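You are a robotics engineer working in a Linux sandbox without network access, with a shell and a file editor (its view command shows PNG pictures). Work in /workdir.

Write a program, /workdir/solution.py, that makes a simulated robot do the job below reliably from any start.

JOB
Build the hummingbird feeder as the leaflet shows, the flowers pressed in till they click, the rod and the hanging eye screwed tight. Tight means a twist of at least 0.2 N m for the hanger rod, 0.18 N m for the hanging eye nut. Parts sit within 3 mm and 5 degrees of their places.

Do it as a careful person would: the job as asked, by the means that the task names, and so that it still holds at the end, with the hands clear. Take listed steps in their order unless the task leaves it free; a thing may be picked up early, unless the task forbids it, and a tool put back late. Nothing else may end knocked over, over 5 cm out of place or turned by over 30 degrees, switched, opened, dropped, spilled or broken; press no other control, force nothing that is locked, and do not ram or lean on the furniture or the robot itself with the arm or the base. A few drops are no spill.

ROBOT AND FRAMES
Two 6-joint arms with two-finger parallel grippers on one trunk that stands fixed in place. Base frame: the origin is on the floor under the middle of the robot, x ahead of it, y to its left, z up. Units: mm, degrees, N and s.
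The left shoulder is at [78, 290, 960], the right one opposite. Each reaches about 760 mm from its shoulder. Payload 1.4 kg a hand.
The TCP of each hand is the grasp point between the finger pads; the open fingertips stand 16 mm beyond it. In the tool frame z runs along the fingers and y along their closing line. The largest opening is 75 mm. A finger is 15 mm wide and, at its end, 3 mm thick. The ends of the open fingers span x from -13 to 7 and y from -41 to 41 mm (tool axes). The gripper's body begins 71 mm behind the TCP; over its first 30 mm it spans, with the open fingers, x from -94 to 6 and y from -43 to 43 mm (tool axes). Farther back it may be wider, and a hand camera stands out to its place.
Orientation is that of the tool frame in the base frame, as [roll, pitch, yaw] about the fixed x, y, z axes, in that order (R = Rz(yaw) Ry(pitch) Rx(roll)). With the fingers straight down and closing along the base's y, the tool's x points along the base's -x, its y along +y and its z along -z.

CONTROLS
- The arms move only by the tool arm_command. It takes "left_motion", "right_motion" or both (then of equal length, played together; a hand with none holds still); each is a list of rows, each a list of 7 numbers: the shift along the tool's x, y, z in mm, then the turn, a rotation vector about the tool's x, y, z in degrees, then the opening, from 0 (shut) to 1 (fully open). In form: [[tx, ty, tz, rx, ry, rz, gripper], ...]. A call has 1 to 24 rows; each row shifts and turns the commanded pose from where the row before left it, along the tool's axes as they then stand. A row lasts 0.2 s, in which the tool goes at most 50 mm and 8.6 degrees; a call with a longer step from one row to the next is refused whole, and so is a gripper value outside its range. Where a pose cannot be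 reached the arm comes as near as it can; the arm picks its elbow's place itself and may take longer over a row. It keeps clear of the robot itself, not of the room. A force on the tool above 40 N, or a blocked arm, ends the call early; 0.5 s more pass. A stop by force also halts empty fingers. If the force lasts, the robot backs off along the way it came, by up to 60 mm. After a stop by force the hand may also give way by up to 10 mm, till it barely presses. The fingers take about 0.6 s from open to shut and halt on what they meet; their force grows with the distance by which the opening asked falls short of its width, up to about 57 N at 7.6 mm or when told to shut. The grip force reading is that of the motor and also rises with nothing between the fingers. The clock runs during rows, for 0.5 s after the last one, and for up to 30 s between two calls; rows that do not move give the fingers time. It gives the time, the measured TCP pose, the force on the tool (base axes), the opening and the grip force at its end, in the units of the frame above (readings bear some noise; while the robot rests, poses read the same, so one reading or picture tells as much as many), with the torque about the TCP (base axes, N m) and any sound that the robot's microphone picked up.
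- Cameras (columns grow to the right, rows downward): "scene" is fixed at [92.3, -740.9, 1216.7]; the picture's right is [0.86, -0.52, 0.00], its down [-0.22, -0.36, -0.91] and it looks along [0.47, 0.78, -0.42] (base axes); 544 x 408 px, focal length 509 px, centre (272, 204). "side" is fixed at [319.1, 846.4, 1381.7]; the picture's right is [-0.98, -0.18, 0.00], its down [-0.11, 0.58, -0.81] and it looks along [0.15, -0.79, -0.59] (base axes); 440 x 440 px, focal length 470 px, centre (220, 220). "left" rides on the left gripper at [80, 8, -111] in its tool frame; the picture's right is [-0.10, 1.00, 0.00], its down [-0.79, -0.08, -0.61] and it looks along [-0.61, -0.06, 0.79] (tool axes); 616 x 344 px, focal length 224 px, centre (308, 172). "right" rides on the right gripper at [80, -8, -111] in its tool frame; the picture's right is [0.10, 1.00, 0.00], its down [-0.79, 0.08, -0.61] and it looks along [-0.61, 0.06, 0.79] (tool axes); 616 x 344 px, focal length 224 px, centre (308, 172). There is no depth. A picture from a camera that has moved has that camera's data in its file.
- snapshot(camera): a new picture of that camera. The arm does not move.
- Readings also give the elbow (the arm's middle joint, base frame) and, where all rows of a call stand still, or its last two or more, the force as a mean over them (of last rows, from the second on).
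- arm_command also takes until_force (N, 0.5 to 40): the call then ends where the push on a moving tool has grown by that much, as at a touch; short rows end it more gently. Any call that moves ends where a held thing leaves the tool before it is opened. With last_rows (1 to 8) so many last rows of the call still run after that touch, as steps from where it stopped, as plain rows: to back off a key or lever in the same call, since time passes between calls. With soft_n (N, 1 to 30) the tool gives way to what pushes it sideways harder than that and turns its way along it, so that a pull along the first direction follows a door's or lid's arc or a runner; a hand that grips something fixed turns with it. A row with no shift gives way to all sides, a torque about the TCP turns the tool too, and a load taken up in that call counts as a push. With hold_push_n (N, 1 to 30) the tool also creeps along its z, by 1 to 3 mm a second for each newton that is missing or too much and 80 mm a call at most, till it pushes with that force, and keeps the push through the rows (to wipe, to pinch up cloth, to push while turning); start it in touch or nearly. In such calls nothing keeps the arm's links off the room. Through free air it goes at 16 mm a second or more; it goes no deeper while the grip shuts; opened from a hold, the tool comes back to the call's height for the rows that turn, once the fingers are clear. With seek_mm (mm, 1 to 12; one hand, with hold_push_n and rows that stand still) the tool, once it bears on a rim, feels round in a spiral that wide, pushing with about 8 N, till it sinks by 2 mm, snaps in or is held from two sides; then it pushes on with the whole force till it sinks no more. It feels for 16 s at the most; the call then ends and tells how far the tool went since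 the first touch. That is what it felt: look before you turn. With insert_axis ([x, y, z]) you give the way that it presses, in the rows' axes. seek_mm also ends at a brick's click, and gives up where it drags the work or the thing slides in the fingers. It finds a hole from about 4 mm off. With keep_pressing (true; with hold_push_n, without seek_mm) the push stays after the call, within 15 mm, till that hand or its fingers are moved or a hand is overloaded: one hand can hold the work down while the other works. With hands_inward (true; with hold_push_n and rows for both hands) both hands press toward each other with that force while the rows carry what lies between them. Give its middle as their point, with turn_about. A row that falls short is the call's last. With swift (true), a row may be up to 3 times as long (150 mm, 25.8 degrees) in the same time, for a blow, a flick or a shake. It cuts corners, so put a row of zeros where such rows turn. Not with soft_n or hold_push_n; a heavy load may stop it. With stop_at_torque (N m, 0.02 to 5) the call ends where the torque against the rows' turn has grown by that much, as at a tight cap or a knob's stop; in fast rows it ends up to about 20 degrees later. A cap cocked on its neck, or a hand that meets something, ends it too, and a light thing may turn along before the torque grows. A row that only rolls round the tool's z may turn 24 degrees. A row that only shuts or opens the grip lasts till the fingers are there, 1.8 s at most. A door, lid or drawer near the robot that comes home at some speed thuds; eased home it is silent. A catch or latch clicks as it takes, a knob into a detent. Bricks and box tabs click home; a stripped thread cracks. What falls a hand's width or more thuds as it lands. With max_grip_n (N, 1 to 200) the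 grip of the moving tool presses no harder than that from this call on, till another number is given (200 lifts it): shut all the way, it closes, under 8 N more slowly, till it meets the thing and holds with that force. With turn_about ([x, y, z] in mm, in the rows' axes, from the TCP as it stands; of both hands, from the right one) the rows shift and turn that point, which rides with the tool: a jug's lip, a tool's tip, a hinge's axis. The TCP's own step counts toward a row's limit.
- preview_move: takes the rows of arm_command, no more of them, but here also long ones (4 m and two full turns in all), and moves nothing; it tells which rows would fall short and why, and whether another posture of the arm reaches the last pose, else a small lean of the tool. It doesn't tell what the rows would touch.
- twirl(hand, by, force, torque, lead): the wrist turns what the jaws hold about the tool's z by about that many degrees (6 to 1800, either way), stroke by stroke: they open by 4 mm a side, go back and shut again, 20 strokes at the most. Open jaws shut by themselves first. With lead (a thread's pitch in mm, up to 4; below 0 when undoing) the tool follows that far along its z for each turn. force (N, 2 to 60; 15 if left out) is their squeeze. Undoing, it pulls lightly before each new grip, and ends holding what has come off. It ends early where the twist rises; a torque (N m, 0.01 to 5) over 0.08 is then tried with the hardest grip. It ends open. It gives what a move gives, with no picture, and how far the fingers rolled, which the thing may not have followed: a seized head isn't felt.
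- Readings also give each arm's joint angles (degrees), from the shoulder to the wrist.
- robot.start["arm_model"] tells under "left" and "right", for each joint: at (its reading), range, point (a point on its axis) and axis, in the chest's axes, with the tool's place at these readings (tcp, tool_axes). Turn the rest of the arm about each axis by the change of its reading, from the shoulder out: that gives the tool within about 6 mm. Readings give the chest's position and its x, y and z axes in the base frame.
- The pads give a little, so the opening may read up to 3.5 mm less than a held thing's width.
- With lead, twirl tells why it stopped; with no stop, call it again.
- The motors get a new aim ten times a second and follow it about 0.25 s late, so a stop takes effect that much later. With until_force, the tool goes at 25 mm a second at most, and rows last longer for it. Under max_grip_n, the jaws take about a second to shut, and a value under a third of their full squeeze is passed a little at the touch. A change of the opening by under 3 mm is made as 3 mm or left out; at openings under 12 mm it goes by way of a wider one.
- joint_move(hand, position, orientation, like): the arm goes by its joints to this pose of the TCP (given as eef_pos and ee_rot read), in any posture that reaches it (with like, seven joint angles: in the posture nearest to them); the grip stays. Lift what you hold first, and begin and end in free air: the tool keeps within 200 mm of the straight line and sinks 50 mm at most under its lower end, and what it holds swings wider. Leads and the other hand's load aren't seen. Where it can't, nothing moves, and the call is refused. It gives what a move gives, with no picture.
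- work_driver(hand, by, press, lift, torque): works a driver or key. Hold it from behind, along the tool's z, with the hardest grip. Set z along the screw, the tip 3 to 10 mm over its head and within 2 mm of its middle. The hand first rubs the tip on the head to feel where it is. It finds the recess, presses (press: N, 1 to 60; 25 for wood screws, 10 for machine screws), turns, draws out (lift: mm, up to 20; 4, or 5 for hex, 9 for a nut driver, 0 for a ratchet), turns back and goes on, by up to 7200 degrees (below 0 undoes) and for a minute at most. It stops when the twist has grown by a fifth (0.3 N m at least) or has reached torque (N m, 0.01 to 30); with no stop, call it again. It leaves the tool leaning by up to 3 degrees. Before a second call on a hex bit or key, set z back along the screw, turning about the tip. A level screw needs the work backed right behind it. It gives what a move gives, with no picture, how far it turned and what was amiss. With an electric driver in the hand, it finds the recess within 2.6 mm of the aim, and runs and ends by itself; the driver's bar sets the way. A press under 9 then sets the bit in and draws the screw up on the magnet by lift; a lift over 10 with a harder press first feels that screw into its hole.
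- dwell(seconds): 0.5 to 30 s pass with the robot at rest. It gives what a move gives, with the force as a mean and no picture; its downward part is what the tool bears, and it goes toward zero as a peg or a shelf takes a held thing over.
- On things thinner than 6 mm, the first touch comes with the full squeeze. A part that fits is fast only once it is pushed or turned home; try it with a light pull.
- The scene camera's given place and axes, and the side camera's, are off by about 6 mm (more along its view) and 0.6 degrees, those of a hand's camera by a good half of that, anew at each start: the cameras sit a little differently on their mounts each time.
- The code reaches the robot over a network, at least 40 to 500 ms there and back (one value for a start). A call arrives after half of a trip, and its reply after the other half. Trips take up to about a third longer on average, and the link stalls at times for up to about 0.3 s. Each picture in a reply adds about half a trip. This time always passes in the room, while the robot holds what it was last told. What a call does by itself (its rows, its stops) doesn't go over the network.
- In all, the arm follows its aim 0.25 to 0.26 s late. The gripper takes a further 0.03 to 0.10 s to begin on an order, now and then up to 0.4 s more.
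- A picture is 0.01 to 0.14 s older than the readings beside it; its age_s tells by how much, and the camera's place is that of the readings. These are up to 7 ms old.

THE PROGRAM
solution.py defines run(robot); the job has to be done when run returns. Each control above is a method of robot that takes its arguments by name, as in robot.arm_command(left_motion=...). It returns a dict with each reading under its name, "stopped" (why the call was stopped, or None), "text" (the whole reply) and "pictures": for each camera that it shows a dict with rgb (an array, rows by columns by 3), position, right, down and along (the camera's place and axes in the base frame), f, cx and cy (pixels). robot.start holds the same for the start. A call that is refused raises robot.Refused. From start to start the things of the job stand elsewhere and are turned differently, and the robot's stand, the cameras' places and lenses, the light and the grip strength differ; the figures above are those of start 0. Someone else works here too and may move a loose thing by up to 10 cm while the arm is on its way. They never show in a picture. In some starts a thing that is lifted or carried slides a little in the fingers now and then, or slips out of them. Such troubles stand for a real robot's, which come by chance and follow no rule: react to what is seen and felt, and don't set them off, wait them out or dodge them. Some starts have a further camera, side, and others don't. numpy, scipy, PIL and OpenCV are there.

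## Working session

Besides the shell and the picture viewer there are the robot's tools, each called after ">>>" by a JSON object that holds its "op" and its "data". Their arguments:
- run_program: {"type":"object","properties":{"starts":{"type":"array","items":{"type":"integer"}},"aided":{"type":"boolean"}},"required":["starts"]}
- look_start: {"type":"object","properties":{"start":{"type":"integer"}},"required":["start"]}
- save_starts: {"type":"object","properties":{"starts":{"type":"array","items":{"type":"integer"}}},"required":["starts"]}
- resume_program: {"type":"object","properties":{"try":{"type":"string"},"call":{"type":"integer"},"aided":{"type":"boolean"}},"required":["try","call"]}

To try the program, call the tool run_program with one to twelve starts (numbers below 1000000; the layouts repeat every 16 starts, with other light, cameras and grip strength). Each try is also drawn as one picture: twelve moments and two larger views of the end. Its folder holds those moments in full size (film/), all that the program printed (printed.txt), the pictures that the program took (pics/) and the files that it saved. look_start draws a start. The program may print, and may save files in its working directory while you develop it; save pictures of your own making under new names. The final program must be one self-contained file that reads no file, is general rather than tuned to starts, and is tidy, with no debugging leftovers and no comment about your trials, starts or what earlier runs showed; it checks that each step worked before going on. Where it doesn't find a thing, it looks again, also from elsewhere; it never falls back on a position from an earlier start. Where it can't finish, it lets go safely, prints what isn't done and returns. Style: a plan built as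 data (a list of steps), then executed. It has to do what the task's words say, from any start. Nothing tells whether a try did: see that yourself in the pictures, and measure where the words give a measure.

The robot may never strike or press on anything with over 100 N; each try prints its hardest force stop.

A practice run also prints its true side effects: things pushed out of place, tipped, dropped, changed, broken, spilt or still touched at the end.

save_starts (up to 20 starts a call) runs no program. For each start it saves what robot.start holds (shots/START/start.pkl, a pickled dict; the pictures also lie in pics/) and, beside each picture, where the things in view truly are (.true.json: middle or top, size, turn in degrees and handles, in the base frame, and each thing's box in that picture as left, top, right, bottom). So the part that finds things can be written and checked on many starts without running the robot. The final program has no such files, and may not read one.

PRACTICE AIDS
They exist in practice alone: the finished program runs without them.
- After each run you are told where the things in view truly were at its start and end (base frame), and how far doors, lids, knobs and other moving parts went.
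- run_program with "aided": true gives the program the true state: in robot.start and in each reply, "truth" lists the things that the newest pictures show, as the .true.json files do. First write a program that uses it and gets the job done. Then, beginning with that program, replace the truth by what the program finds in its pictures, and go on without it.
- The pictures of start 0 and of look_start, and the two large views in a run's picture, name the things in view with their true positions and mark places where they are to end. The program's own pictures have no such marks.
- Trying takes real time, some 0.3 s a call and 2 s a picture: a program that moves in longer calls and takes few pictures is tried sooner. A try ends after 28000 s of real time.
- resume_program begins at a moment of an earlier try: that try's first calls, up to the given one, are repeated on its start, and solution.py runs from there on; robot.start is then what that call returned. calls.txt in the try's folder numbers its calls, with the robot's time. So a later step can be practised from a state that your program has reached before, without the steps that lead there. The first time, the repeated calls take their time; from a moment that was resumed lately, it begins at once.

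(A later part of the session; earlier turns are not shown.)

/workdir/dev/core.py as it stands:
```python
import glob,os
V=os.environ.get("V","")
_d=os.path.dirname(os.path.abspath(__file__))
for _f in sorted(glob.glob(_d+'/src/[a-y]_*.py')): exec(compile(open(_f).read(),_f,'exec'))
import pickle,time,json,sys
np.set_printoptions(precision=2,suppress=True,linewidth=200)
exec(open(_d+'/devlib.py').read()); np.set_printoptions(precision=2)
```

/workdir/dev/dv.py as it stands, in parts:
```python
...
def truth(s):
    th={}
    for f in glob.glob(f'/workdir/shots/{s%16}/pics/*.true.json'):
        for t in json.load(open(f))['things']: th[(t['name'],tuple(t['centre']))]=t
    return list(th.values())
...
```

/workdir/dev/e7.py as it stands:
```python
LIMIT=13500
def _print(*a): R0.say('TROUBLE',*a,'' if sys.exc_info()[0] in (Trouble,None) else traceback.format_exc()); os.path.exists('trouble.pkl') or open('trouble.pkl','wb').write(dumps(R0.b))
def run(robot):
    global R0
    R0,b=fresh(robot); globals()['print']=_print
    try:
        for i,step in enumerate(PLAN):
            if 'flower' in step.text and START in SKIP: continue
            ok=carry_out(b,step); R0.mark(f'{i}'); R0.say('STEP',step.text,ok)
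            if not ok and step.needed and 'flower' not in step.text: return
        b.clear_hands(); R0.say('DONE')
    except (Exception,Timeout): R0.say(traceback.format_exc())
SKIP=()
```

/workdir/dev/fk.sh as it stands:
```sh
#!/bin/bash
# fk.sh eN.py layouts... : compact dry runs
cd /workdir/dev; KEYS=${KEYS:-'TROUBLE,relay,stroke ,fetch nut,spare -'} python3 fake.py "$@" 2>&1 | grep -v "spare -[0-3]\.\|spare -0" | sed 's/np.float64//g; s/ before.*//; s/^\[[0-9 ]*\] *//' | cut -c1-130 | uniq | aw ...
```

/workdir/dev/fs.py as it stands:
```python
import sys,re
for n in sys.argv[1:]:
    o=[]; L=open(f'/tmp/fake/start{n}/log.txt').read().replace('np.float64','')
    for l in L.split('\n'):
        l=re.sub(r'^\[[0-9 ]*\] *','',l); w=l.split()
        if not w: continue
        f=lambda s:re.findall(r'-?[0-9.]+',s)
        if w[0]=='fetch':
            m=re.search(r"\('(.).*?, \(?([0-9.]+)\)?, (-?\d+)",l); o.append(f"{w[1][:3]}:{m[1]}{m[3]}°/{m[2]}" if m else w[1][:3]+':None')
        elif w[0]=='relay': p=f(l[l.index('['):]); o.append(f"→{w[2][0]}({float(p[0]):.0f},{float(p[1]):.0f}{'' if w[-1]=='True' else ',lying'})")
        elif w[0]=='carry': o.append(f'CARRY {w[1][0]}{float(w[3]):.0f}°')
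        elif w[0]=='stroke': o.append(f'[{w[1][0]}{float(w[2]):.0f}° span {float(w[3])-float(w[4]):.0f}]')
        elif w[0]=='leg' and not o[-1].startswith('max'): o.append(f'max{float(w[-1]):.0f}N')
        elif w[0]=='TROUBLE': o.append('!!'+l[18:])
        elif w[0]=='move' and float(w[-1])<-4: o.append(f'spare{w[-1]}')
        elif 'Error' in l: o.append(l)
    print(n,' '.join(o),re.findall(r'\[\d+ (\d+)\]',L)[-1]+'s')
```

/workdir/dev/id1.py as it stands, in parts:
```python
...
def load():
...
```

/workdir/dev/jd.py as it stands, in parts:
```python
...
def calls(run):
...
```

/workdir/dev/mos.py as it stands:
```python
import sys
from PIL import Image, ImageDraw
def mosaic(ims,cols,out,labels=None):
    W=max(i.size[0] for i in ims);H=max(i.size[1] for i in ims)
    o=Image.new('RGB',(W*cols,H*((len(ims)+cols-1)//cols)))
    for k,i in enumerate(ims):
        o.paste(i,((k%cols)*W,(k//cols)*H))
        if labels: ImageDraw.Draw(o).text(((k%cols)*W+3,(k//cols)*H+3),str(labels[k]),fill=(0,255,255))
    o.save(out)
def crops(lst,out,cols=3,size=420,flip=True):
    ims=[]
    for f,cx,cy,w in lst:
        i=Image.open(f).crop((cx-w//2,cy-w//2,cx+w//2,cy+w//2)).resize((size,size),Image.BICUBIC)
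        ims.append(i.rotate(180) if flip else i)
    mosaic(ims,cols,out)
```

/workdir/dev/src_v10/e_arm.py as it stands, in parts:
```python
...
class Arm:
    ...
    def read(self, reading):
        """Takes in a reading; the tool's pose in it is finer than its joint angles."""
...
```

```bash
cd /workdir/dev; python3 - <<'E'
from dv import *
for n in (10,11,4):
    print(n,[(t['name'][:8],[round(x) for x in t['centre']],round(t['tilt'])) for t in truth(n)])
E
(KEYS='TROUBLE,Trace,Error' ./fk.sh e7.py 10 11; python3 fs.py 10 11; grep -n "space\|relay\|fetch\|carry" /tmp/fake/start10/log.txt | sed 's/np.float64//g' | cut -c1-200)
```

```text
10 [('nectar b', [479, 215, 778], 0), ('feeder c', [451, 528, 758], 0), ('perch ri', [448, -46, 752], 0), ('feeder r', [659, 358, 766], 0), ('ant moat', [628, 161, 758], 0), ('hanger r', [511, -175, 813], 0), ('hanging ', [568, -218, 747], 90), ('flower p', [578, 530, 756], 0), ('flower p', [378, 234, 756], 0), ('flower p', [524, 394, 756], 0), ('flower p', [585, 60, 756], 0)]
11 [('nectar b', [491, 180, 778], 0), ('feeder c', [441, 445, 758], 0), ('perch ri', [602, -55, 752], 0), ('feeder r', [611, 397, 766], 0), ('ant moat', [433, -67, 758], 0), ('hanger r', [511, -244, 813], 0), ('hanging ', [396, -260, 756], 90), ('flower p', [611, 180, 756], 0), ('flower p', [382, 229, 756], 0), ('flower p', [616, 280, 756], 0), ('flower p', [357, -43, 744], 61), ('feeder p', [535, 146, 744], 0)]
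4 [('nectar b', [478, 170, 778], 0), ('feeder c', [448, 470, 758], 0), ('perch ri', [430, -46, 752], 0), ('feeder r', [660, 364, 766], 0), ('ant moat', [620, 45, 758], 0), ('hanger r', [508, -220, 813], 0), ('hanging ', [536, -270, 747], 90), ('flower p', [635, 189, 756], 0), ('flower p', [358, 98, 747], 0), ('flower p', [377, 278, 756], 0), ('flower p', [468, 290, 756], 0)]
; == 10 815s cpu 23; 
; == 11 824s cpu 25; 
10 cov:l0°/0.1 →l(429,512) →l(451,565) rin:l15°/3.3 flo:l0°/1.4 flo:l8°/1.3 flo:l23°/2.7 flo:l23°/4.2 rod:l53°/63.5 →l(451,565) rod:l8°/0.3 [l0° span 225] max33N roo:l30°/2.9 cup:l15°/0.3 nut:None →r(429,-72) nut:l15°/2.3 [l8° span 202] max35N 815s
11 cov:l8°/0.1 rin:r45°/9.5 flo:l8°/1.4 flo:l25°/3.4 flo:l23°/2.3 flo:l23°/5.3 rod:r53°/65.8 →l(478,445) rod:l15°/0.3 [l8° span 225] max31N roo:l23°/1.5 cup:l15°/0.5 nut:None →r(396,-260) nut:l45°/40.8 →l(456,408) nut:l15°/2.5 [l15° span 150] max30N 824s
11:[12 16]     fetch cover [451.0, 528.0, 744.1] ('left', (0.1), 0)
23:[36 46]       . space cup 1.71 8.43
25:[38 50]     relay cup left 1.67 0.1 [429.2, 512.5, 744.1] True
30:[53 75]       . space flower 0.17 5.25
32:[55 78]     relay flower left 0.14 0.16 [451.0, 565.1, 744.1] True
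36:[69 101]       . space flower 0.11 0.11
37:[69 101]       . space flower 1.62 1.62
41:[71 104]     fetch ring [448.0, -46.0, 744.3] ('left', (3.3), 15)
56:[97 141]     fetch flower [446.6, 562.2, 741.2] ('left', (1.4), 0)
70:[122 173]     fetch flower [524.0, 394.0, 744.5] ('left', (1.3), 8)
84:[147 204]     fetch flower [578.0, 530.0, 744.5] ('left', (2.7), 23)
99:[173 241]     fetch flower [585.0, 60.0, 744.5] ('left', (4.2), 23)
113:[198 274]     fetch rod [511.0, -175.0, 743.9] ('left', (63.5), 53)
114:[198 274]     relay rod left 5.32 0.24 [451.0, 565.1, 744.1] True
120:[215 304]     fetch rod [447.8, 562.2, 741.1] ('left', (0.3), 8)
150:[336 525]     fetch roof [659.0, 358.0, 744.4] ('left', (2.9), 30)
165:[364 564]     fetch cup [425.0, 509.7, 741.3] ('left', (0.3), 15)
178:[390 597]     fetch nut [569.0, -237.4, 747.0] None
179:[390 597]     relay nut right 11.61 2.32 [429.2, -71.5, 744.3] True
184:[406 623]     fetch nut [424.3, -74.0, 741.3] ('left', (2.3), 15)
```

```bash
cd /workdir/dev; cat src/g_hand.py; cat mos.py | head -30
```

```text
# ---------------------------------------------------------------- moving

FRICTION = np.array([(0.28, 0.15, 0.34, 0.72, 0.66, 0.7), (0, 0.52, 0.29, 0.05, 0, 0)])
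SAG = np.array([0.0, -0.085, -0.15, -0.25, 0.0, 0.0])
DELAY = np.array([0.0, 0.05, 0.06, 0.08, 0.1, 0.08])
STIFFNESS = np.radians([80, 80, 80, 10, 10, 10])
LIFT = np.array([0.0, -1.0, 0.0, 1.0, 0.0, 0.0])
TUCKED = np.array([0.0, 80.0])
OPEN = 75.0


class Trouble(Exception):
    """A step did not work."""


def pointing(azimuth, pitch):
    """Tool axes with the fingers leaning by pitch from straight down toward the azimuth."""
    return rot(np.multiply.outer(azimuth, UP)) @ rot(np.multiply.outer(pitch, (0, -1, 0))) @ np.diag([-1.0, 1.0, -1.0])


def eased(count):
    return (1 - np.cos(np.pi * np.arange(1, count + 1) / count))[:, None] / 2


class Hand(Arm):
    """Drives an arm. Each joint trails its command by its friction, so the command leads it by as much."""

    def __init__(self, robot, world, side):
        super().__init__(world, robot.start, side)
        self.robot, self.reading, self.rows, self.sounds = robot, robot.start, [], ''
        self.command, self.grip, self.held_width, self.taken_at = self.q.copy(), 1.0, 0.0, None
        self.trail, self.failed = np.zeros(6), []

    @property
    def friction(self):
        return self.drag(self.q)[0]

    @property
    def twist(self):
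        """The torque with which the tool turns something clockwise, seen from above."""
        return self.reading[self.side + '_ft_torque'][2]

    @property
    def slack(self):
        """The command at which the joints, as they stand, push on nothing."""
        return self.q + self.drag(self.q)[1]

    def drag(self, q):
        """By how many degrees friction and sag keep the joints from their command."""
        load = self.chain.loads(q)
        return FRICTION[0] + FRICTION[1] * np.abs(load) + self.trail, SAG * load

    def queue(self, commands):
        """Adds rows to the next call; a step too long for one row is split."""
        for command in commands:
            for count in range(1, 40):
                poses = self.chain.links(np.linspace(self.command, command, count + 1))[0]
                steps = inv(poses[:-1]) @ poses[1:]
                rows = np.c_[steps[:, :3, 3], turn_of(steps[:, :3, :3]), np.full(count, self.grip)]
                if norm(rows[:, :3]).max() < 120 and norm(rows[:, 3:6]).max() < 25:
                    break
            self.rows, self.command = self.rows + list(rows), np.array(command)

    def send(self, commands, **options):
        """Plays the rows. Returns whether they ran to their end."""
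        self.queue(commands)
        rows, self.rows = np.array(self.rows), []
        if (norm(rows[:, :3]) > 49).any() or (norm(rows[:, 3:6]) > 8.5).any():
            options['swift'] = True
        for first in range(0, len(rows), 24):
            self.reading = self.robot.arm_command(**{self.side + '_motion': rows[first:first + 24].tolist()}, **options)
            self.sounds += str(self.reading.get('heard') or '')
            for arm in self.world.arms:
                arm.read(self.reading)
            if self.reading['stopped']:
                self.command = self.q.copy()
                break
        if self.held and self.width < max(self.held_width - 6, 0.3 * self.held_width):
            part = self.lose()
            raise Trouble('the %s slipped out' % part.kind)
        return not self.reading['stopped']

    def lose(self):
        part, self.held = self.held, None
        part.hand_to(None)
        part.put_at(raised(part.pose, self.world.board - put(part.pose, part.shape.cloud)[:, 2].min()), [20, 20, 5, 10, 10, 0])
        part.sure = False
        return part

    def follow(self, path, rest=2, free=True, push=0.0):
        """Takes the joints along the path, a row for each of its points, pushing down with the tool if asked."""
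        start, at, lead, way, commands = self.q, self.q, self.command - self.slack, np.zeros(6), []
        lead = np.clip(lead, -self.friction, self.friction)
        speeds = np.gradient(np.vstack([start, path, path[-1]]), axis=0)[1:-1] / 0.2
        speeds[-1] = 0
        for q, speed, friction, sag in zip(path, speeds, *self.drag(path)):
            moves = np.abs(q - at) > 0.12
            way = np.where(moves, np.sign(q - at), way)
            lead = np.where(moves, way * friction, lead)
            at = np.where(moves | (np.sign(q - at) == way), q, at)
            commands.append(at + lead + sag + DELAY * speed + (self.lead_for(q, push) if push else 0))
        done = self.send(commands + commands[-1:] * rest)
        if done and free:
            self.catch_up(way * (np.abs(self.q - start) > 0.4) * (way == np.sign(self.q - start)))
        return done

    def catch_up(self, way):
        """The rows only shift the robot's command, which so drifts off. After a free move, the joints show where it lies."""
        lead = self.command - self.slack
        misses = lead - np.where(way, way * self.friction, np.clip(lead, -self.friction, self.friction))
        usual = np.clip(misses, -0.6, 0.6)
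        self.trail = np.clip(self.trail + 0.06 * way * usual, -0.25, 0.4)
        self.command = self.command - 0.25 * usual - np.where(np.abs(misses) > 1.6, 1, 0.5) * (misses - usual)

    def line(self, goal, speed=110, **options):
        """Moves the tool straight to a true pose."""
        step = gap(self.pose, goal)
        length = max(norm(step[:3]), 2.5 * norm(step[3:]))
        path, room = self.solve(moved(self.pose, eased(int(6 * length / speed + 0.4 * np.sqrt(length)) + 2) * step))
        if room.min() < -4 or np.abs(np.diff(np.vstack([self.q, path]), axis=0)).max() > 25:
            raise Trouble('the %s arm does not reach' % self.side)
        return self.follow(path, **options)

    def rise(self, height, **options):
        """Raises the tool straight up or, where the joints do not allow that, by the shoulder alone."""
        if self.solve(raised(self.pose, np.linspace(0, height, 4)))[1].min() > -3:
            return self.line(raised(self.pose, height), **options)
        return self.dip(self.pose[:3, 3], -height)

    def clearance(self, poses, points, width):
        """For each tool pose, the gripper's distance from the nearest of the points (80 at most), and its lowest height."""
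        low = np.min([put(pose, block.corners)[..., 2].min(-1) for pose, block in self.blocks(poses, width)], 0)
        points = points[points[:, 2] > low.min() - 40]
        points = points[norm(points[:, None] - put(poses[::3], (-20, 0, -90))).min(1) < 260]
        near = np.full(len(poses), 80.0)
        for pose, block in self.blocks(poses, width) if len(points) else ():
            near = np.minimum(near, block.distance(pose, points))
        return near, low

    def cloud(self, q=None):
        """Points on this arm and on what it holds, for the other arm to keep away from."""
        q = self.q if q is None else q
        joints, tool = self.chain.links(q)[1], self.pose_at(q)
        corners = [put(pose, (block.corners[:, None] + block.corners).reshape(-1, 3)[::3] / 2) for pose, block in self.blocks(tool)]
        forearm = line(joints[2], joints[3], 40)[0][:, None] + 45 * np.r_[np.eye(3), -np.eye(3)]
        load = [put(tool @ self.held.local, self.held.cloud)] if self.held else []
        return np.concatenate(corners + load + [forearm.reshape(-1, 3)])

    def obstacles(self, skip=(), arms=True):
        clouds = [put(part.pose, part.shape.cloud) for part in self.world.things()
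                  if part not in skip and part.parent not in skip and not part.carried]
        return np.concatenate(clouds + [arm.cloud() for arm in self.world.arms if arms and arm is not self] + [np.zeros((1, 3))])

    def room_along(self, path, points):
        """The distance of the gripper and of what it holds from the points and the board, along a path."""
        poses = self.pose_at(path)
        near, low = self.clearance(poses, points, self.width if self.held else max(self.width, self.grip * OPEN))
        if self.held:
            load = put(poses @ self.held.local, self.held.cloud[::4])
            middle, bottom, top = load.mean(1), load[..., 2].min(1), load[..., 2].max(1)
            radius = norm((load - middle[:, None])[..., :2]).max(1)
            aside = norm(points[None, :, :2] - middle[:, None, :2]) - radius[:, None]
            apart = np.maximum(bottom[:, None] - points[:, 2], points[:, 2] - top[:, None])
            near, low = np.minimum(near, np.maximum(aside, apart).min(1)), np.minimum(low, bottom)
        return np.minimum(near, low - self.world.board - BOARD)

    def route(self, q, start=None):
        """The way by the joints to q that rises least while it keeps clear, and how much room it has to spare."""
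        start = self.q if start is None else start
        points, u, best = self.obstacles(), np.linspace(0, 1, 25)[:, None], (-np.inf, None)
        ends = self.room_along(np.array([start, q]), points)
        for height, wait in ((0, 0), (4, 0.03), (8, 0.07), (13, 0.11), (19, 0.13), (13, 0.25), (26, 0.13), (26, 0.27)):
            across = ramp(u, wait, 1 - wait)
            hump = np.sin(np.pi / 2 * np.minimum(ramp(u, 0, 0.35), ramp(u, 1, 0.65)))
            path = start + (q - start) * (3 * across ** 2 - 2 * across ** 3 if height else u) + height * hump * LIFT
            path = np.clip(path, np.minimum(self.chain.limits[0] + 3, np.minimum(start, q)),
                           np.maximum(self.chain.limits[1] - 3, np.maximum(start, q)))
            tool = self.pose_at(path)[:, :3, 3]
            wanted = np.minimum(25, np.minimum(ends[0] - 2 + 0.25 * norm(tool - tool[0]), ends[1] - 2 + 0.25 * norm(tool - tool[-1])))
            best = max(best, ((self.room_along(path, points) - wanted).min(), path), key=lambda way: way[0])
            if best[0] > 0:
                break
        return best

    def detour(self, q):
        """The best way to q by a place higher up, or nearer to the trunk, than its two ends."""
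        ways = []
        for end in (q, self.q):
            for via in (end + 14 * LIFT, end + 28 * LIFT, np.r_[end[0], TUCKED, end[3:]]):
                via = np.clip(via, self.chain.limits[0] + 3, self.chain.limits[1] - 3)
                if self.room_along(via[None], self.obstacles())[0] > 15:
                    legs = self.route(via), self.route(q, via)
                    ways.append((min(spare for spare, _ in legs), np.vstack([path for _, path in legs])))
                    if ways[-1][0] > 0:
                        return ways[-1]
        return max(ways, key=lambda way: way[0], default=(-np.inf, None))

    def travel(self, path, speed):
        length = np.r_[0, np.cumsum(np.abs(np.diff(path, axis=0) * (1.2, 1.2, 1, 0.8, 0.7, 0.55)).max(1) + 1e-9)]
        stations = eased(int(6 * length[-1] / speed + 0.5 * np.sqrt(length[-1])) + 2)[:, 0] * length[-1]
        if not self.follow(np.array([np.interp(stations, length, joint) for joint in path.T]).T):
            raise Trouble('the %s arm was stopped on its way' % self.side)

    def reach(self, poses):
        """Joint angles for tool poses, wherever the arm now stands, and their room."""
        wrist = put(poses, (-44, 0, -166)) - self.chain.points[0]
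        q = np.zeros(poses.shape[:-2] + (6,)) + (0, 35, 90, 35, 90, 0)
        q[..., 0] = -heading(wrist)
        q[..., 5] = np.clip((heading(poses[..., :3, 1]) - heading(wrist) + 90) % 360 - 180, -125, 125)
        return self.solve(poses, q)

    def failures(self, poses):
        """How often this hand has tried in vain to take something at about each of the tool poses."""
        return sum((norm(poses[..., :3, 3] - old[:3, 3]) < 30) & (norm(turn_of(poses[..., :3, :3] @ old[:3, :3].T)) < 20) for old in self.failed)

    def outside(self, pose, least=45):
        """A pose clear of all things, which the arm reaches, and from which the open fingers slide straight to this one."""
        slant, far, lean = np.reshape(np.meshgrid([0, 25, -25, 50, -50, 75, -75, 100, -100], [least, 70, 100], [0, 12, 24]), (3, -1))
        outward = unit(np.cross(pose[:3, 3] - self.chain.points[0], UP))
        steps = np.c_[far[:, None] * around(slant)[:, [1, 0]] @ (pose[:3, [0, 2]] * (1, -1)).T, np.outer(lean, outward)]
        effort, points, best = 0.05 * far + 0.1 * lean + 0.03 * np.abs(slant), self.obstacles(), (-np.inf, pose)
        reached = self.reach(moved(pose, steps))[1] > 2
        for i in np.argsort(effort):
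            if reached[i] and 14 - effort[i] > best[0]:
                poses = moved(pose, np.outer(np.linspace(0, 1, 9), steps[i]))
                near, low = self.clearance(poses, points, self.grip * OPEN)
                if near.min() > min(near[0], 4) - 1.5 and low.min() > min(low[0] - 1, self.world.board + 25) and self.reach(poses[1:])[1].min() > -2:
                    shut = min(self.clearance(poses[-1:], points, width)[0][0] for width in (0, 25, 50))
                    best = max(best, (min(shut, 14) - effort[i], poses[-1]), key=lambda way: way[0])
        return best[1]

    def withdraw(self):
        if self.clearance(self.pose[None], self.obstacles(arms=False), 0)[0][0] < 14 or self.pose[2, 3] < self.world.board + 50:
            self.line(self.outside(self.pose))

    def set_fingers(self, width, force=None):
        self.grip = float(np.clip(width / OPEN, 0, 1))
        return self.send([self.command], **({'max_grip_n': force} if force else {}))

    def sway(self, point):
        """How a point of the tool moves for each degree of each joint."""
        return (lever(point - self.pose[:3, 3]) @ self.kinematics()[1])[:3]

    def above(self, point, height):
        """The shift that raises a point of the tool along the arc on which the shoulder alone moves it."""
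        along = self.sway(point)[:, 1]
        return height * along / along[2]

    def miss(self, point, target):
        """How far the target lies beside that arc."""
        along = unit(self.sway(point)[:, 1])
        return target - point - along * (along @ (target - point))

    def trim(self, point, target):
        """Brings the point onto that arc with the wrist, whose roll makes the finest steps. The shoulder keeps the height."""
        whole, step = self.sway(point), np.zeros(6)
        sway = np.array([self.miss(point, point + column) for column in whole.T]).T
        for joints in ([3, 5], [3, 4]):
            step[:] = 0
            step[joints] = np.clip(np.linalg.lstsq(sway[:, joints], self.miss(point, target), rcond=None)[0], -3, 3)
            if abs(step[5]) < 2.2:
                break
        step[1] = -(whole @ step)[2] / whole[2, 1]
        way = np.sign(step) * (np.abs(step) * norm(whole.T) > (0, 2.0, 0, 0.35, 0.35, 0.15))
        ready = np.where(way != 0, self.slack + way * np.maximum(self.friction, way * (self.command - self.slack)), self.command)
        before = self.q
        self.send([ready + share * np.abs(way) * step for share in (0, 0.6, 1, 1, 1)])
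        self.trace('trim', np.round(step * np.abs(way), 2).tolist(), np.round(self.q - before, 2).tolist(), quiet=True)

    def dip(self, point, depth):
        """Lowers a point of the tool by the shoulder alone."""
        step = np.eye(6)[1] * -depth / self.sway(point)[2, 1]
        return self.follow(self.q + np.outer((0.13 / abs(step[1]), 0.45, 0.85, 1), step), free=False)

    def lead_for(self, q, force, point=None):
        """How far the command has to lead the joints to push straight down (N) at a point, by default the TCP."""
        J = self.chain.jacobian(q)[1]
        return -force * (J if point is None else lever(point - self.pose[:3, 3]) @ J)[2] / np.radians(1000) / STIFFNESS

    def most_push(self):
        """The hardest push before the command leads the tool so far that the arm counts as blocked."""
        lag = self.kinematics()[1] @ self.lead_for(self.q, 1.0)
        return min(105 / norm(lag[:3]), 18 / norm(lag[3:]))

    def press(self, point, force):
        """Pushes a point of the tool straight down for a moment; such a short push may be a little harder."""
        lead = self.lead_for(self.q, min(force, 1.3 * self.most_push()), point)
        self.send([*self.slack + np.outer((0.3, 0.6, 0.85, 1, 1, 1, 0.6, 0.3), lead), self.command, self.command])

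    def picture(self):
        return Picture(self.camera, self.robot.snapshot(camera=self.side)['pictures'][self.side])
import sys
from PIL import Image, ImageDraw
def mosaic(ims,cols,out,labels=None):
    W=max(i.size[0] for i in ims);H=max(i.size[1] for i in ims)
    o=Image.new('RGB',(W*cols,H*((len(ims)+cols-1)//cols)))
    for k,i in enumerate(ims):
        o.paste(i,((k%cols)*W,(k//cols)*H))
        if labels: ImageDraw.Draw(o).text(((k%cols)*W+3,(k//cols)*H+3),str(labels[k]),fill=(0,255,255))
    o.save(out)
def crops(lst,out,cols=3,size=420,flip=True):
    ims=[]
    for f,cx,cy,w in lst:
        i=Image.open(f).crop((cx-w//2,cy-w//2,cx+w//2,cy+w//2)).resize((size,size),Image.BICUBIC)
        ims.append(i.rotate(180) if flip else i)
    mosaic(ims,cols,out)
```

```bash
cd /workdir/dev; python3 - <<'E'
import json,glob,numpy as np
def lst(run,a,b):
    c={int(l.split()[0]):l.split()[1] for l in open(f'/workdir/runs/{run}/calls.txt')}
    o=[]
    for f in sorted(glob.glob(f'/workdir/runs/{run}/pics/*.json')):
        n=f.split('/')[-1]; k=int(n[:3])
        if a<=k<=b:
            j=json.load(open(f)); j=j.get('camera',j) if isinstance(j.get('camera'),dict) else j
            p=j.get('position') or j.get('position_mm')
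            o.append(f"{k}{n[4]}({p[0]:.0f},{p[1]:.0f},{p[2]:.0f})")
    print(run,' '.join(o))
print(open(glob.glob('/workdir/runs/027_start452/pics/*.json')[5]).read()[:600])
lst('027_start452',425,600); lst('027_start443',150,400); lst('027_start442',0,130)
E
ls ../runs/022_start304 | head -30 | tr '\n' ' '; cat dv.py | head -70
```

```text
{"position": [373.9, 238.1, 931.0], "right": [0.5594, 0.8284, -0.0303], "down": [0.666, -0.4274, 0.6114], "along": [0.4935, -0.3622, -0.7908], "f": 223.5, "cx": 308.0, "cy": 172.0, "age_s": 0.033}
027_start452 426l(358,246,1016) 427r(291,-44,923) 429l(356,247,1010) 430r(291,-44,923) 436l(324,264,986) 437r(290,-45,922) 440l(414,152,1056) 443l(452,56,841) 445l(472,50,819) 449l(485,53,837) 451l(305,388,830) 458l(331,413,961) 460l(318,395,900) 462l(323,398,867) 466l(328,402,882) 469l(364,210,1066) 470r(454,-68,914) 472l(363,209,1056) 473r(455,-68,915) 475l(366,209,1042) 476r(455,-68,915) 482l(350,213,1054) 483r(456,-67,915) 485r(432,-294,963) 487r(479,-343,918) 489r(479,-342,886) 497r(475,-338,890) 505l(322,381,999) 507r(344,-84,968) 510l(396,-48,916) 512l(395,-66,906) 517l(392,-74,916) 520l(316,442,822) 527l(346,526,962) 529l(339,449,896) 531l(346,451,867) 535l(352,451,878) 538l(357,183,1063) 539r(357,-80,919) 541l(366,185,1066) 542r(356,-80,919) 544l(367,185,1066) 545r(356,-80,919) 547l(367,185,1067) 548r(356,-80,919) 551l(365,189,1066) 552r(356,-80,918) 559l(235,109,1002) 561l(265,389,977) 563l(277,116,975) 565l(257,364,1109) 567l(318,576,979) 570l(167,135,954) 572l(374,298,1064) 574r(173,-48,982) 576r(298,-146,980) 578r(247,-283,1115) 580r(244,-398,978) 582l(220,28,975) 585l(438,272,929) 586l(438,273,929) 593l(261,312,1001) 595l(296,400,922) 597l(209,309,951) 599l(210,94,975)
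027_start443 156l(337,106,809) 160l(498,168,964) 161r(244,-112,858) 164l(503,166,950) 165r(244,-112,858) 167l(504,166,951) 168r(244,-112,858) 170l(504,166,952) 171r(243,-112,857) 173l(504,166,949) 174r(243,-112,857) 177l(505,165,950) 178r(243,-112,857) 181l(501,158,954) 182r(242,-112,856) 184l(501,157,954) 185r(242,-112,856) 187l(500,155,951) 188r(242,-112,856) 191l(500,155,951) 192r(242,-113,856) 195l(503,158,953) 196r(241,-113,856) 198l(502,158,953) 199r(241,-113,855) 201l(503,158,953) 202r(241,-113,855) 205l(500,159,952) 206r(241,-113,855) 208l(507,156,961) 209r(241,-113,855) 211l(509,156,961) 212r(241,-113,855) 214l(509,156,950) 215r(241,-113,855) 217l(509,156,950) 219r(241,-113,855) 222l(515,154,958) 223r(240,-113,855) 225l(515,154,958) 226r(240,-113,854) 228l(515,154,950) 229r(240,-113,854) 232l(515,154,950) 233r(240,-113,854) 236l(514,155,960) 237r(240,-114,854) 239l(515,155,962) 240r(240,-113,854) 242l(514,156,961) 243r(240,-113,854) 245l(513,156,961) 246r(240,-113,854) 249l(515,155,963) 250r(240,-113,854) 252l(517,155,963) 253r(240,-113,854) 255l(517,154,949) 256r(240,-113,854) 258l(518,154,949) 259r(240,-113,854) 262l(515,155,953) 263r(240,-113,854) 266l(515,156,952) 267r(240,-113,854) 269l(514,156,951) 270r(240,-113,854) 274l(327,-22,926) 285l(440,283,1046) 288r(258,-57,954) 290r(255,-61,978) 293l(289,11,927) 295l(295,7,899) 303l(292,10,909) 306l(390,121,942) 307r(458,-134,847) 309l(386,114,919) 310r(458,-133,847) 313l(383,114,922) 314r(458,-133,847) 316l(384,114,922) 317r(459,-133,847) 319l(383,114,914) 320r(459,-132,848) 322l(383,114,914) 323r(459,-132,848) 326l(378,123,918) 327r(460,-132,848) 329l(378,124,916) 330r(460,-131,848) 333l(378,125,916) 334r(460,-131,848) 336l(378,125,909) 337r(460,-131,848) 339l(378,125,909) 340r(460,-130,848) 343l(377,128,914) 344r(461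,-130,848) 346l(377,128,908) 347r(461,-130,848) 349l(377,128,908) 350r(461,-130,848) 354l(381,124,916) 355r(461,-130,847) 357l(382,124,917) 358r(461,-130,847) 360l(381,124,910) 361r(461,-130,847) 363l(382,124,910) 364r(461,-130,847) 367l(383,121,919) 368r(461,-130,847) 370l(384,120,920) 371r(461,-130,847) 373l(383,120,914) 374r(461,-129,847) 377l(384,120,914) 378r(462,-129,847) 381l(380,121,914) 382r(462,-129,847) 384l(379,120,914) 385r(462,-129,847) 387l(379,120,909) 388r(462,-129,847) 390l(379,120,909) 391r(462,-129,847) 394l(381,117,919) 395r(462,-129,846) 397l(382,117,918) 398r(462,-129,846)
027_start442 0l(154,505,1076) 0r(238,-110,1076) 0s(366,-671,1235) 0s(238,693,1663) 2l(250,372,1110) 5l(366,317,1063) 8r(250,-275,1112) 11r(368,-218,1071) 13l(379,241,999) 16l(374,478,962) 18l(360,490,926) 21l(362,492,895) 28l(365,494,904) 32l(392,246,958) 33r(304,-4,942) 36l(393,243,946) 37r(304,-4,942) 39l(393,246,946) 40r(304,-4,942) 43l(390,246,932) 44r(304,-4,942) 50l(378,248,967) 51r(303,-4,942) 56l(296,258,965) 59l(259,222,914) 61l(267,222,880) 68l(273,224,894) 70l(328,463,894) 78r(364,-98,957) 82l(338,-4,900) 85l(346,-6,872) 92l(350,-6,884) 96l(370,192,935) 97r(465,-54,935) 99l(374,187,916) 100r(465,-53,935) 102l(374,187,915) 103r(466,-53,935) 106l(373,187,906) 107r(466,-53,935) 111l(362,183,934) 113r(467,-52,935) 115l(340,464,966) 117l(348,470,942) 120l(348,471,910) 124l(348,471,921) 128l(360,179,948) 129r(450,-67,923)
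calls.txt ck_0.pkl ck_1.pkl ck_10.pkl ck_11.pkl ck_12.pkl ck_13.pkl ck_14.pkl ck_15.pkl ck_2.pkl ck_3.pkl ck_4.pkl ck_5.pkl ck_6.pkl ck_7.pkl ck_8.pkl ck_9.pkl film film.png log.pkl log.txt log1.pkl log2.pkl log3.pkl log4.pkl log5.pkl log6.pkl pics printed.txt solution.py from core import *
from mos import *
NAME={'basin':'nectar basin','cover':'feeder cover','ring':'perch ring','roof':'feeder rain roof','cup':'ant moat cup','rod':'hanger rod','nut':'hanging eye nut','flower':'flower port'}
def truth(s):
    th={}
    for f in glob.glob(f'/workdir/shots/{s%16}/pics/*.true.json'):
        for t in json.load(open(f))['things']: th[(t['name'],tuple(t['centre']))]=t
    return list(th.values())
def errors(w,th):
    G=np.eye(4)
    for it in range(3):
        o={}; X=[]
        for n,p in w.parts.items():
            if not p.known: o[n]=None; continue
            c0=put(p.pose,p.shape.middle); c=put(G,c0); ts=[t for t in th if t['name']==NAME[p.kind]]
            if not ts: continue
            t=min(ts,key=lambda t:norm(c-t['centre'])); o[n]=np.r_[c-t['centre'],angle(p.pose[:3,2],UP)-t['tilt']]
            if p.kind in('basin','ring','cover','rod','roof') and norm(o[n][:2])<50: X.append((c0,t['centre']))
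        if len(X)<2: break
        a,b=np.array(X).transpose(1,0,2); u,v=a-a.mean(0),b-b.mean(0); y=np.degrees(np.arctan2(np.cross(u,v)[:,2].sum(),(u*v)[:,:2].sum()))
        G=frame(b.mean(0))@spin(y)@frame(-a.mean(0))
    w.G=G
    return o
def draw(w,pic,bodies=None,k=2,box=None):
    im=cv2.resize((255*(pic.rgb/255)**.75).astype(np.uint8),None,fx=k,fy=k,interpolation=cv2.INTER_CUBIC)
    for b in bodies or w.things():
        o,_=w.outline(pic,b,3)
        for p in pic.pixel(put(inv(pic.camera.pose)@b.pose,o.points)): cv2.circle(im,tuple(((p+.5)*k).astype(int).tolist()),1 if k>2 else 0,(0,255,255),-1)
    im=Image.fromarray(im)
    return im.crop([int(v*k) for v in box]) if box is not None else im
def world_for(st):
    w=World(); A={h:Arm(w,st,h) for h in ('left','right')}
    for n in PARTS: w.parts[n]=Body(w,None,np.eye(4),[0]*6,n.split()[0])
    return w,A
def entries(run):
    for k in ['']+list(range(1,99)):
        try: f=open(f'/workdir/runs/{run}/log{k}.pkl','rb')
        except FileNotFoundError: return
        while True:
            try: yield pickle.load(f)
            except EOFError: break
class Replay:
    Refused=RuntimeError
    def __init__(s,run): s.it=entries(run); s.start=next(s.it)[3]
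    def __getattr__(s,k):
        def call(**kw):
            e=next(s.it); assert e[0]==k,(e[0],k); return e[3]
        return call
def snaps(run):
    for e in entries(run):
        if e[0]=='snapshot' and e[4] is not None:
            b=loads(e[4]); h=getattr(b,e[2]['camera']); yield e[1],b,h,Picture(h.camera,e[3]['pictures'][h.side])
def snap(run,n):
    for e in entries(run):
        if e[0]=='snapshot' and e[4] is not None and e[1]>=n:
            b=loads(e[4]); h=getattr(b,e[2]['camera']); return b,h,Picture(h.camera,e[3]['pictures'][h.side])
def crop(w,pic,point,r,k,bodies=None):
    u=pic.pixel(put(inv(pic.camera.pose),point)); return draw(w,pic,bodies,k=k,box=(*(u-r),*(u+r)))
def show(items,cols=2,k=1.0,around_=None,r=90):
    ims=[];lab=[]
    for run,n in items:
        b,h,p=snap(run.replace('_','_start'),n); lab.append(f'{run} {n} {h.side}')
        ims.append(crop(b.world,p,around_(b),r,k) if around_ else draw(b.world,p,k=k))
    mosaic(ims,cols,'/tmp/c.png',lab)
def held(b):
    p=(b.left.held or b.right.held); return put(p.pose,p.shape.middle)
def zoom(items,point=held,mm=45,px=380,cols=4,after=False):
    ims=[];lab=[]
    for run,n in items:
        b,h,p=snap(run.replace('_','_start'),n); P=point(b); r=mm*p.f/put(inv(p.camera.pose),P)[2]
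```

```bash
cd /workdir/dev; python3 - <<'E'
from mos import *
import glob
def m(run,L,out,cols=3):
    ims=[Image.open(glob.glob(f'/workdir/runs/{run}/pics/{n[:-1].zfill(3)}_{"left" if n[-1]=="l" else "right"}.png')[0]).convert('RGB').rotate(180) for n in L]
    mosaic(ims,cols,out,L)
m('027_start452',['497r','505l','507r','510l','517l','520l','535l','547l','551l','552r','559l','561l','582l','586l','595l'],'/tmp/a452.png')
m('027_start443',['150l' if glob.glob('/workdir/runs/027_start443/pics/150_left.png') else '156l','160l','164l','165r','274l','285l','288r','293l','295l','303l','306l','307r','326l','327r','398r'],'/tmp/a443.png')
E
```

```text
(no output)
```

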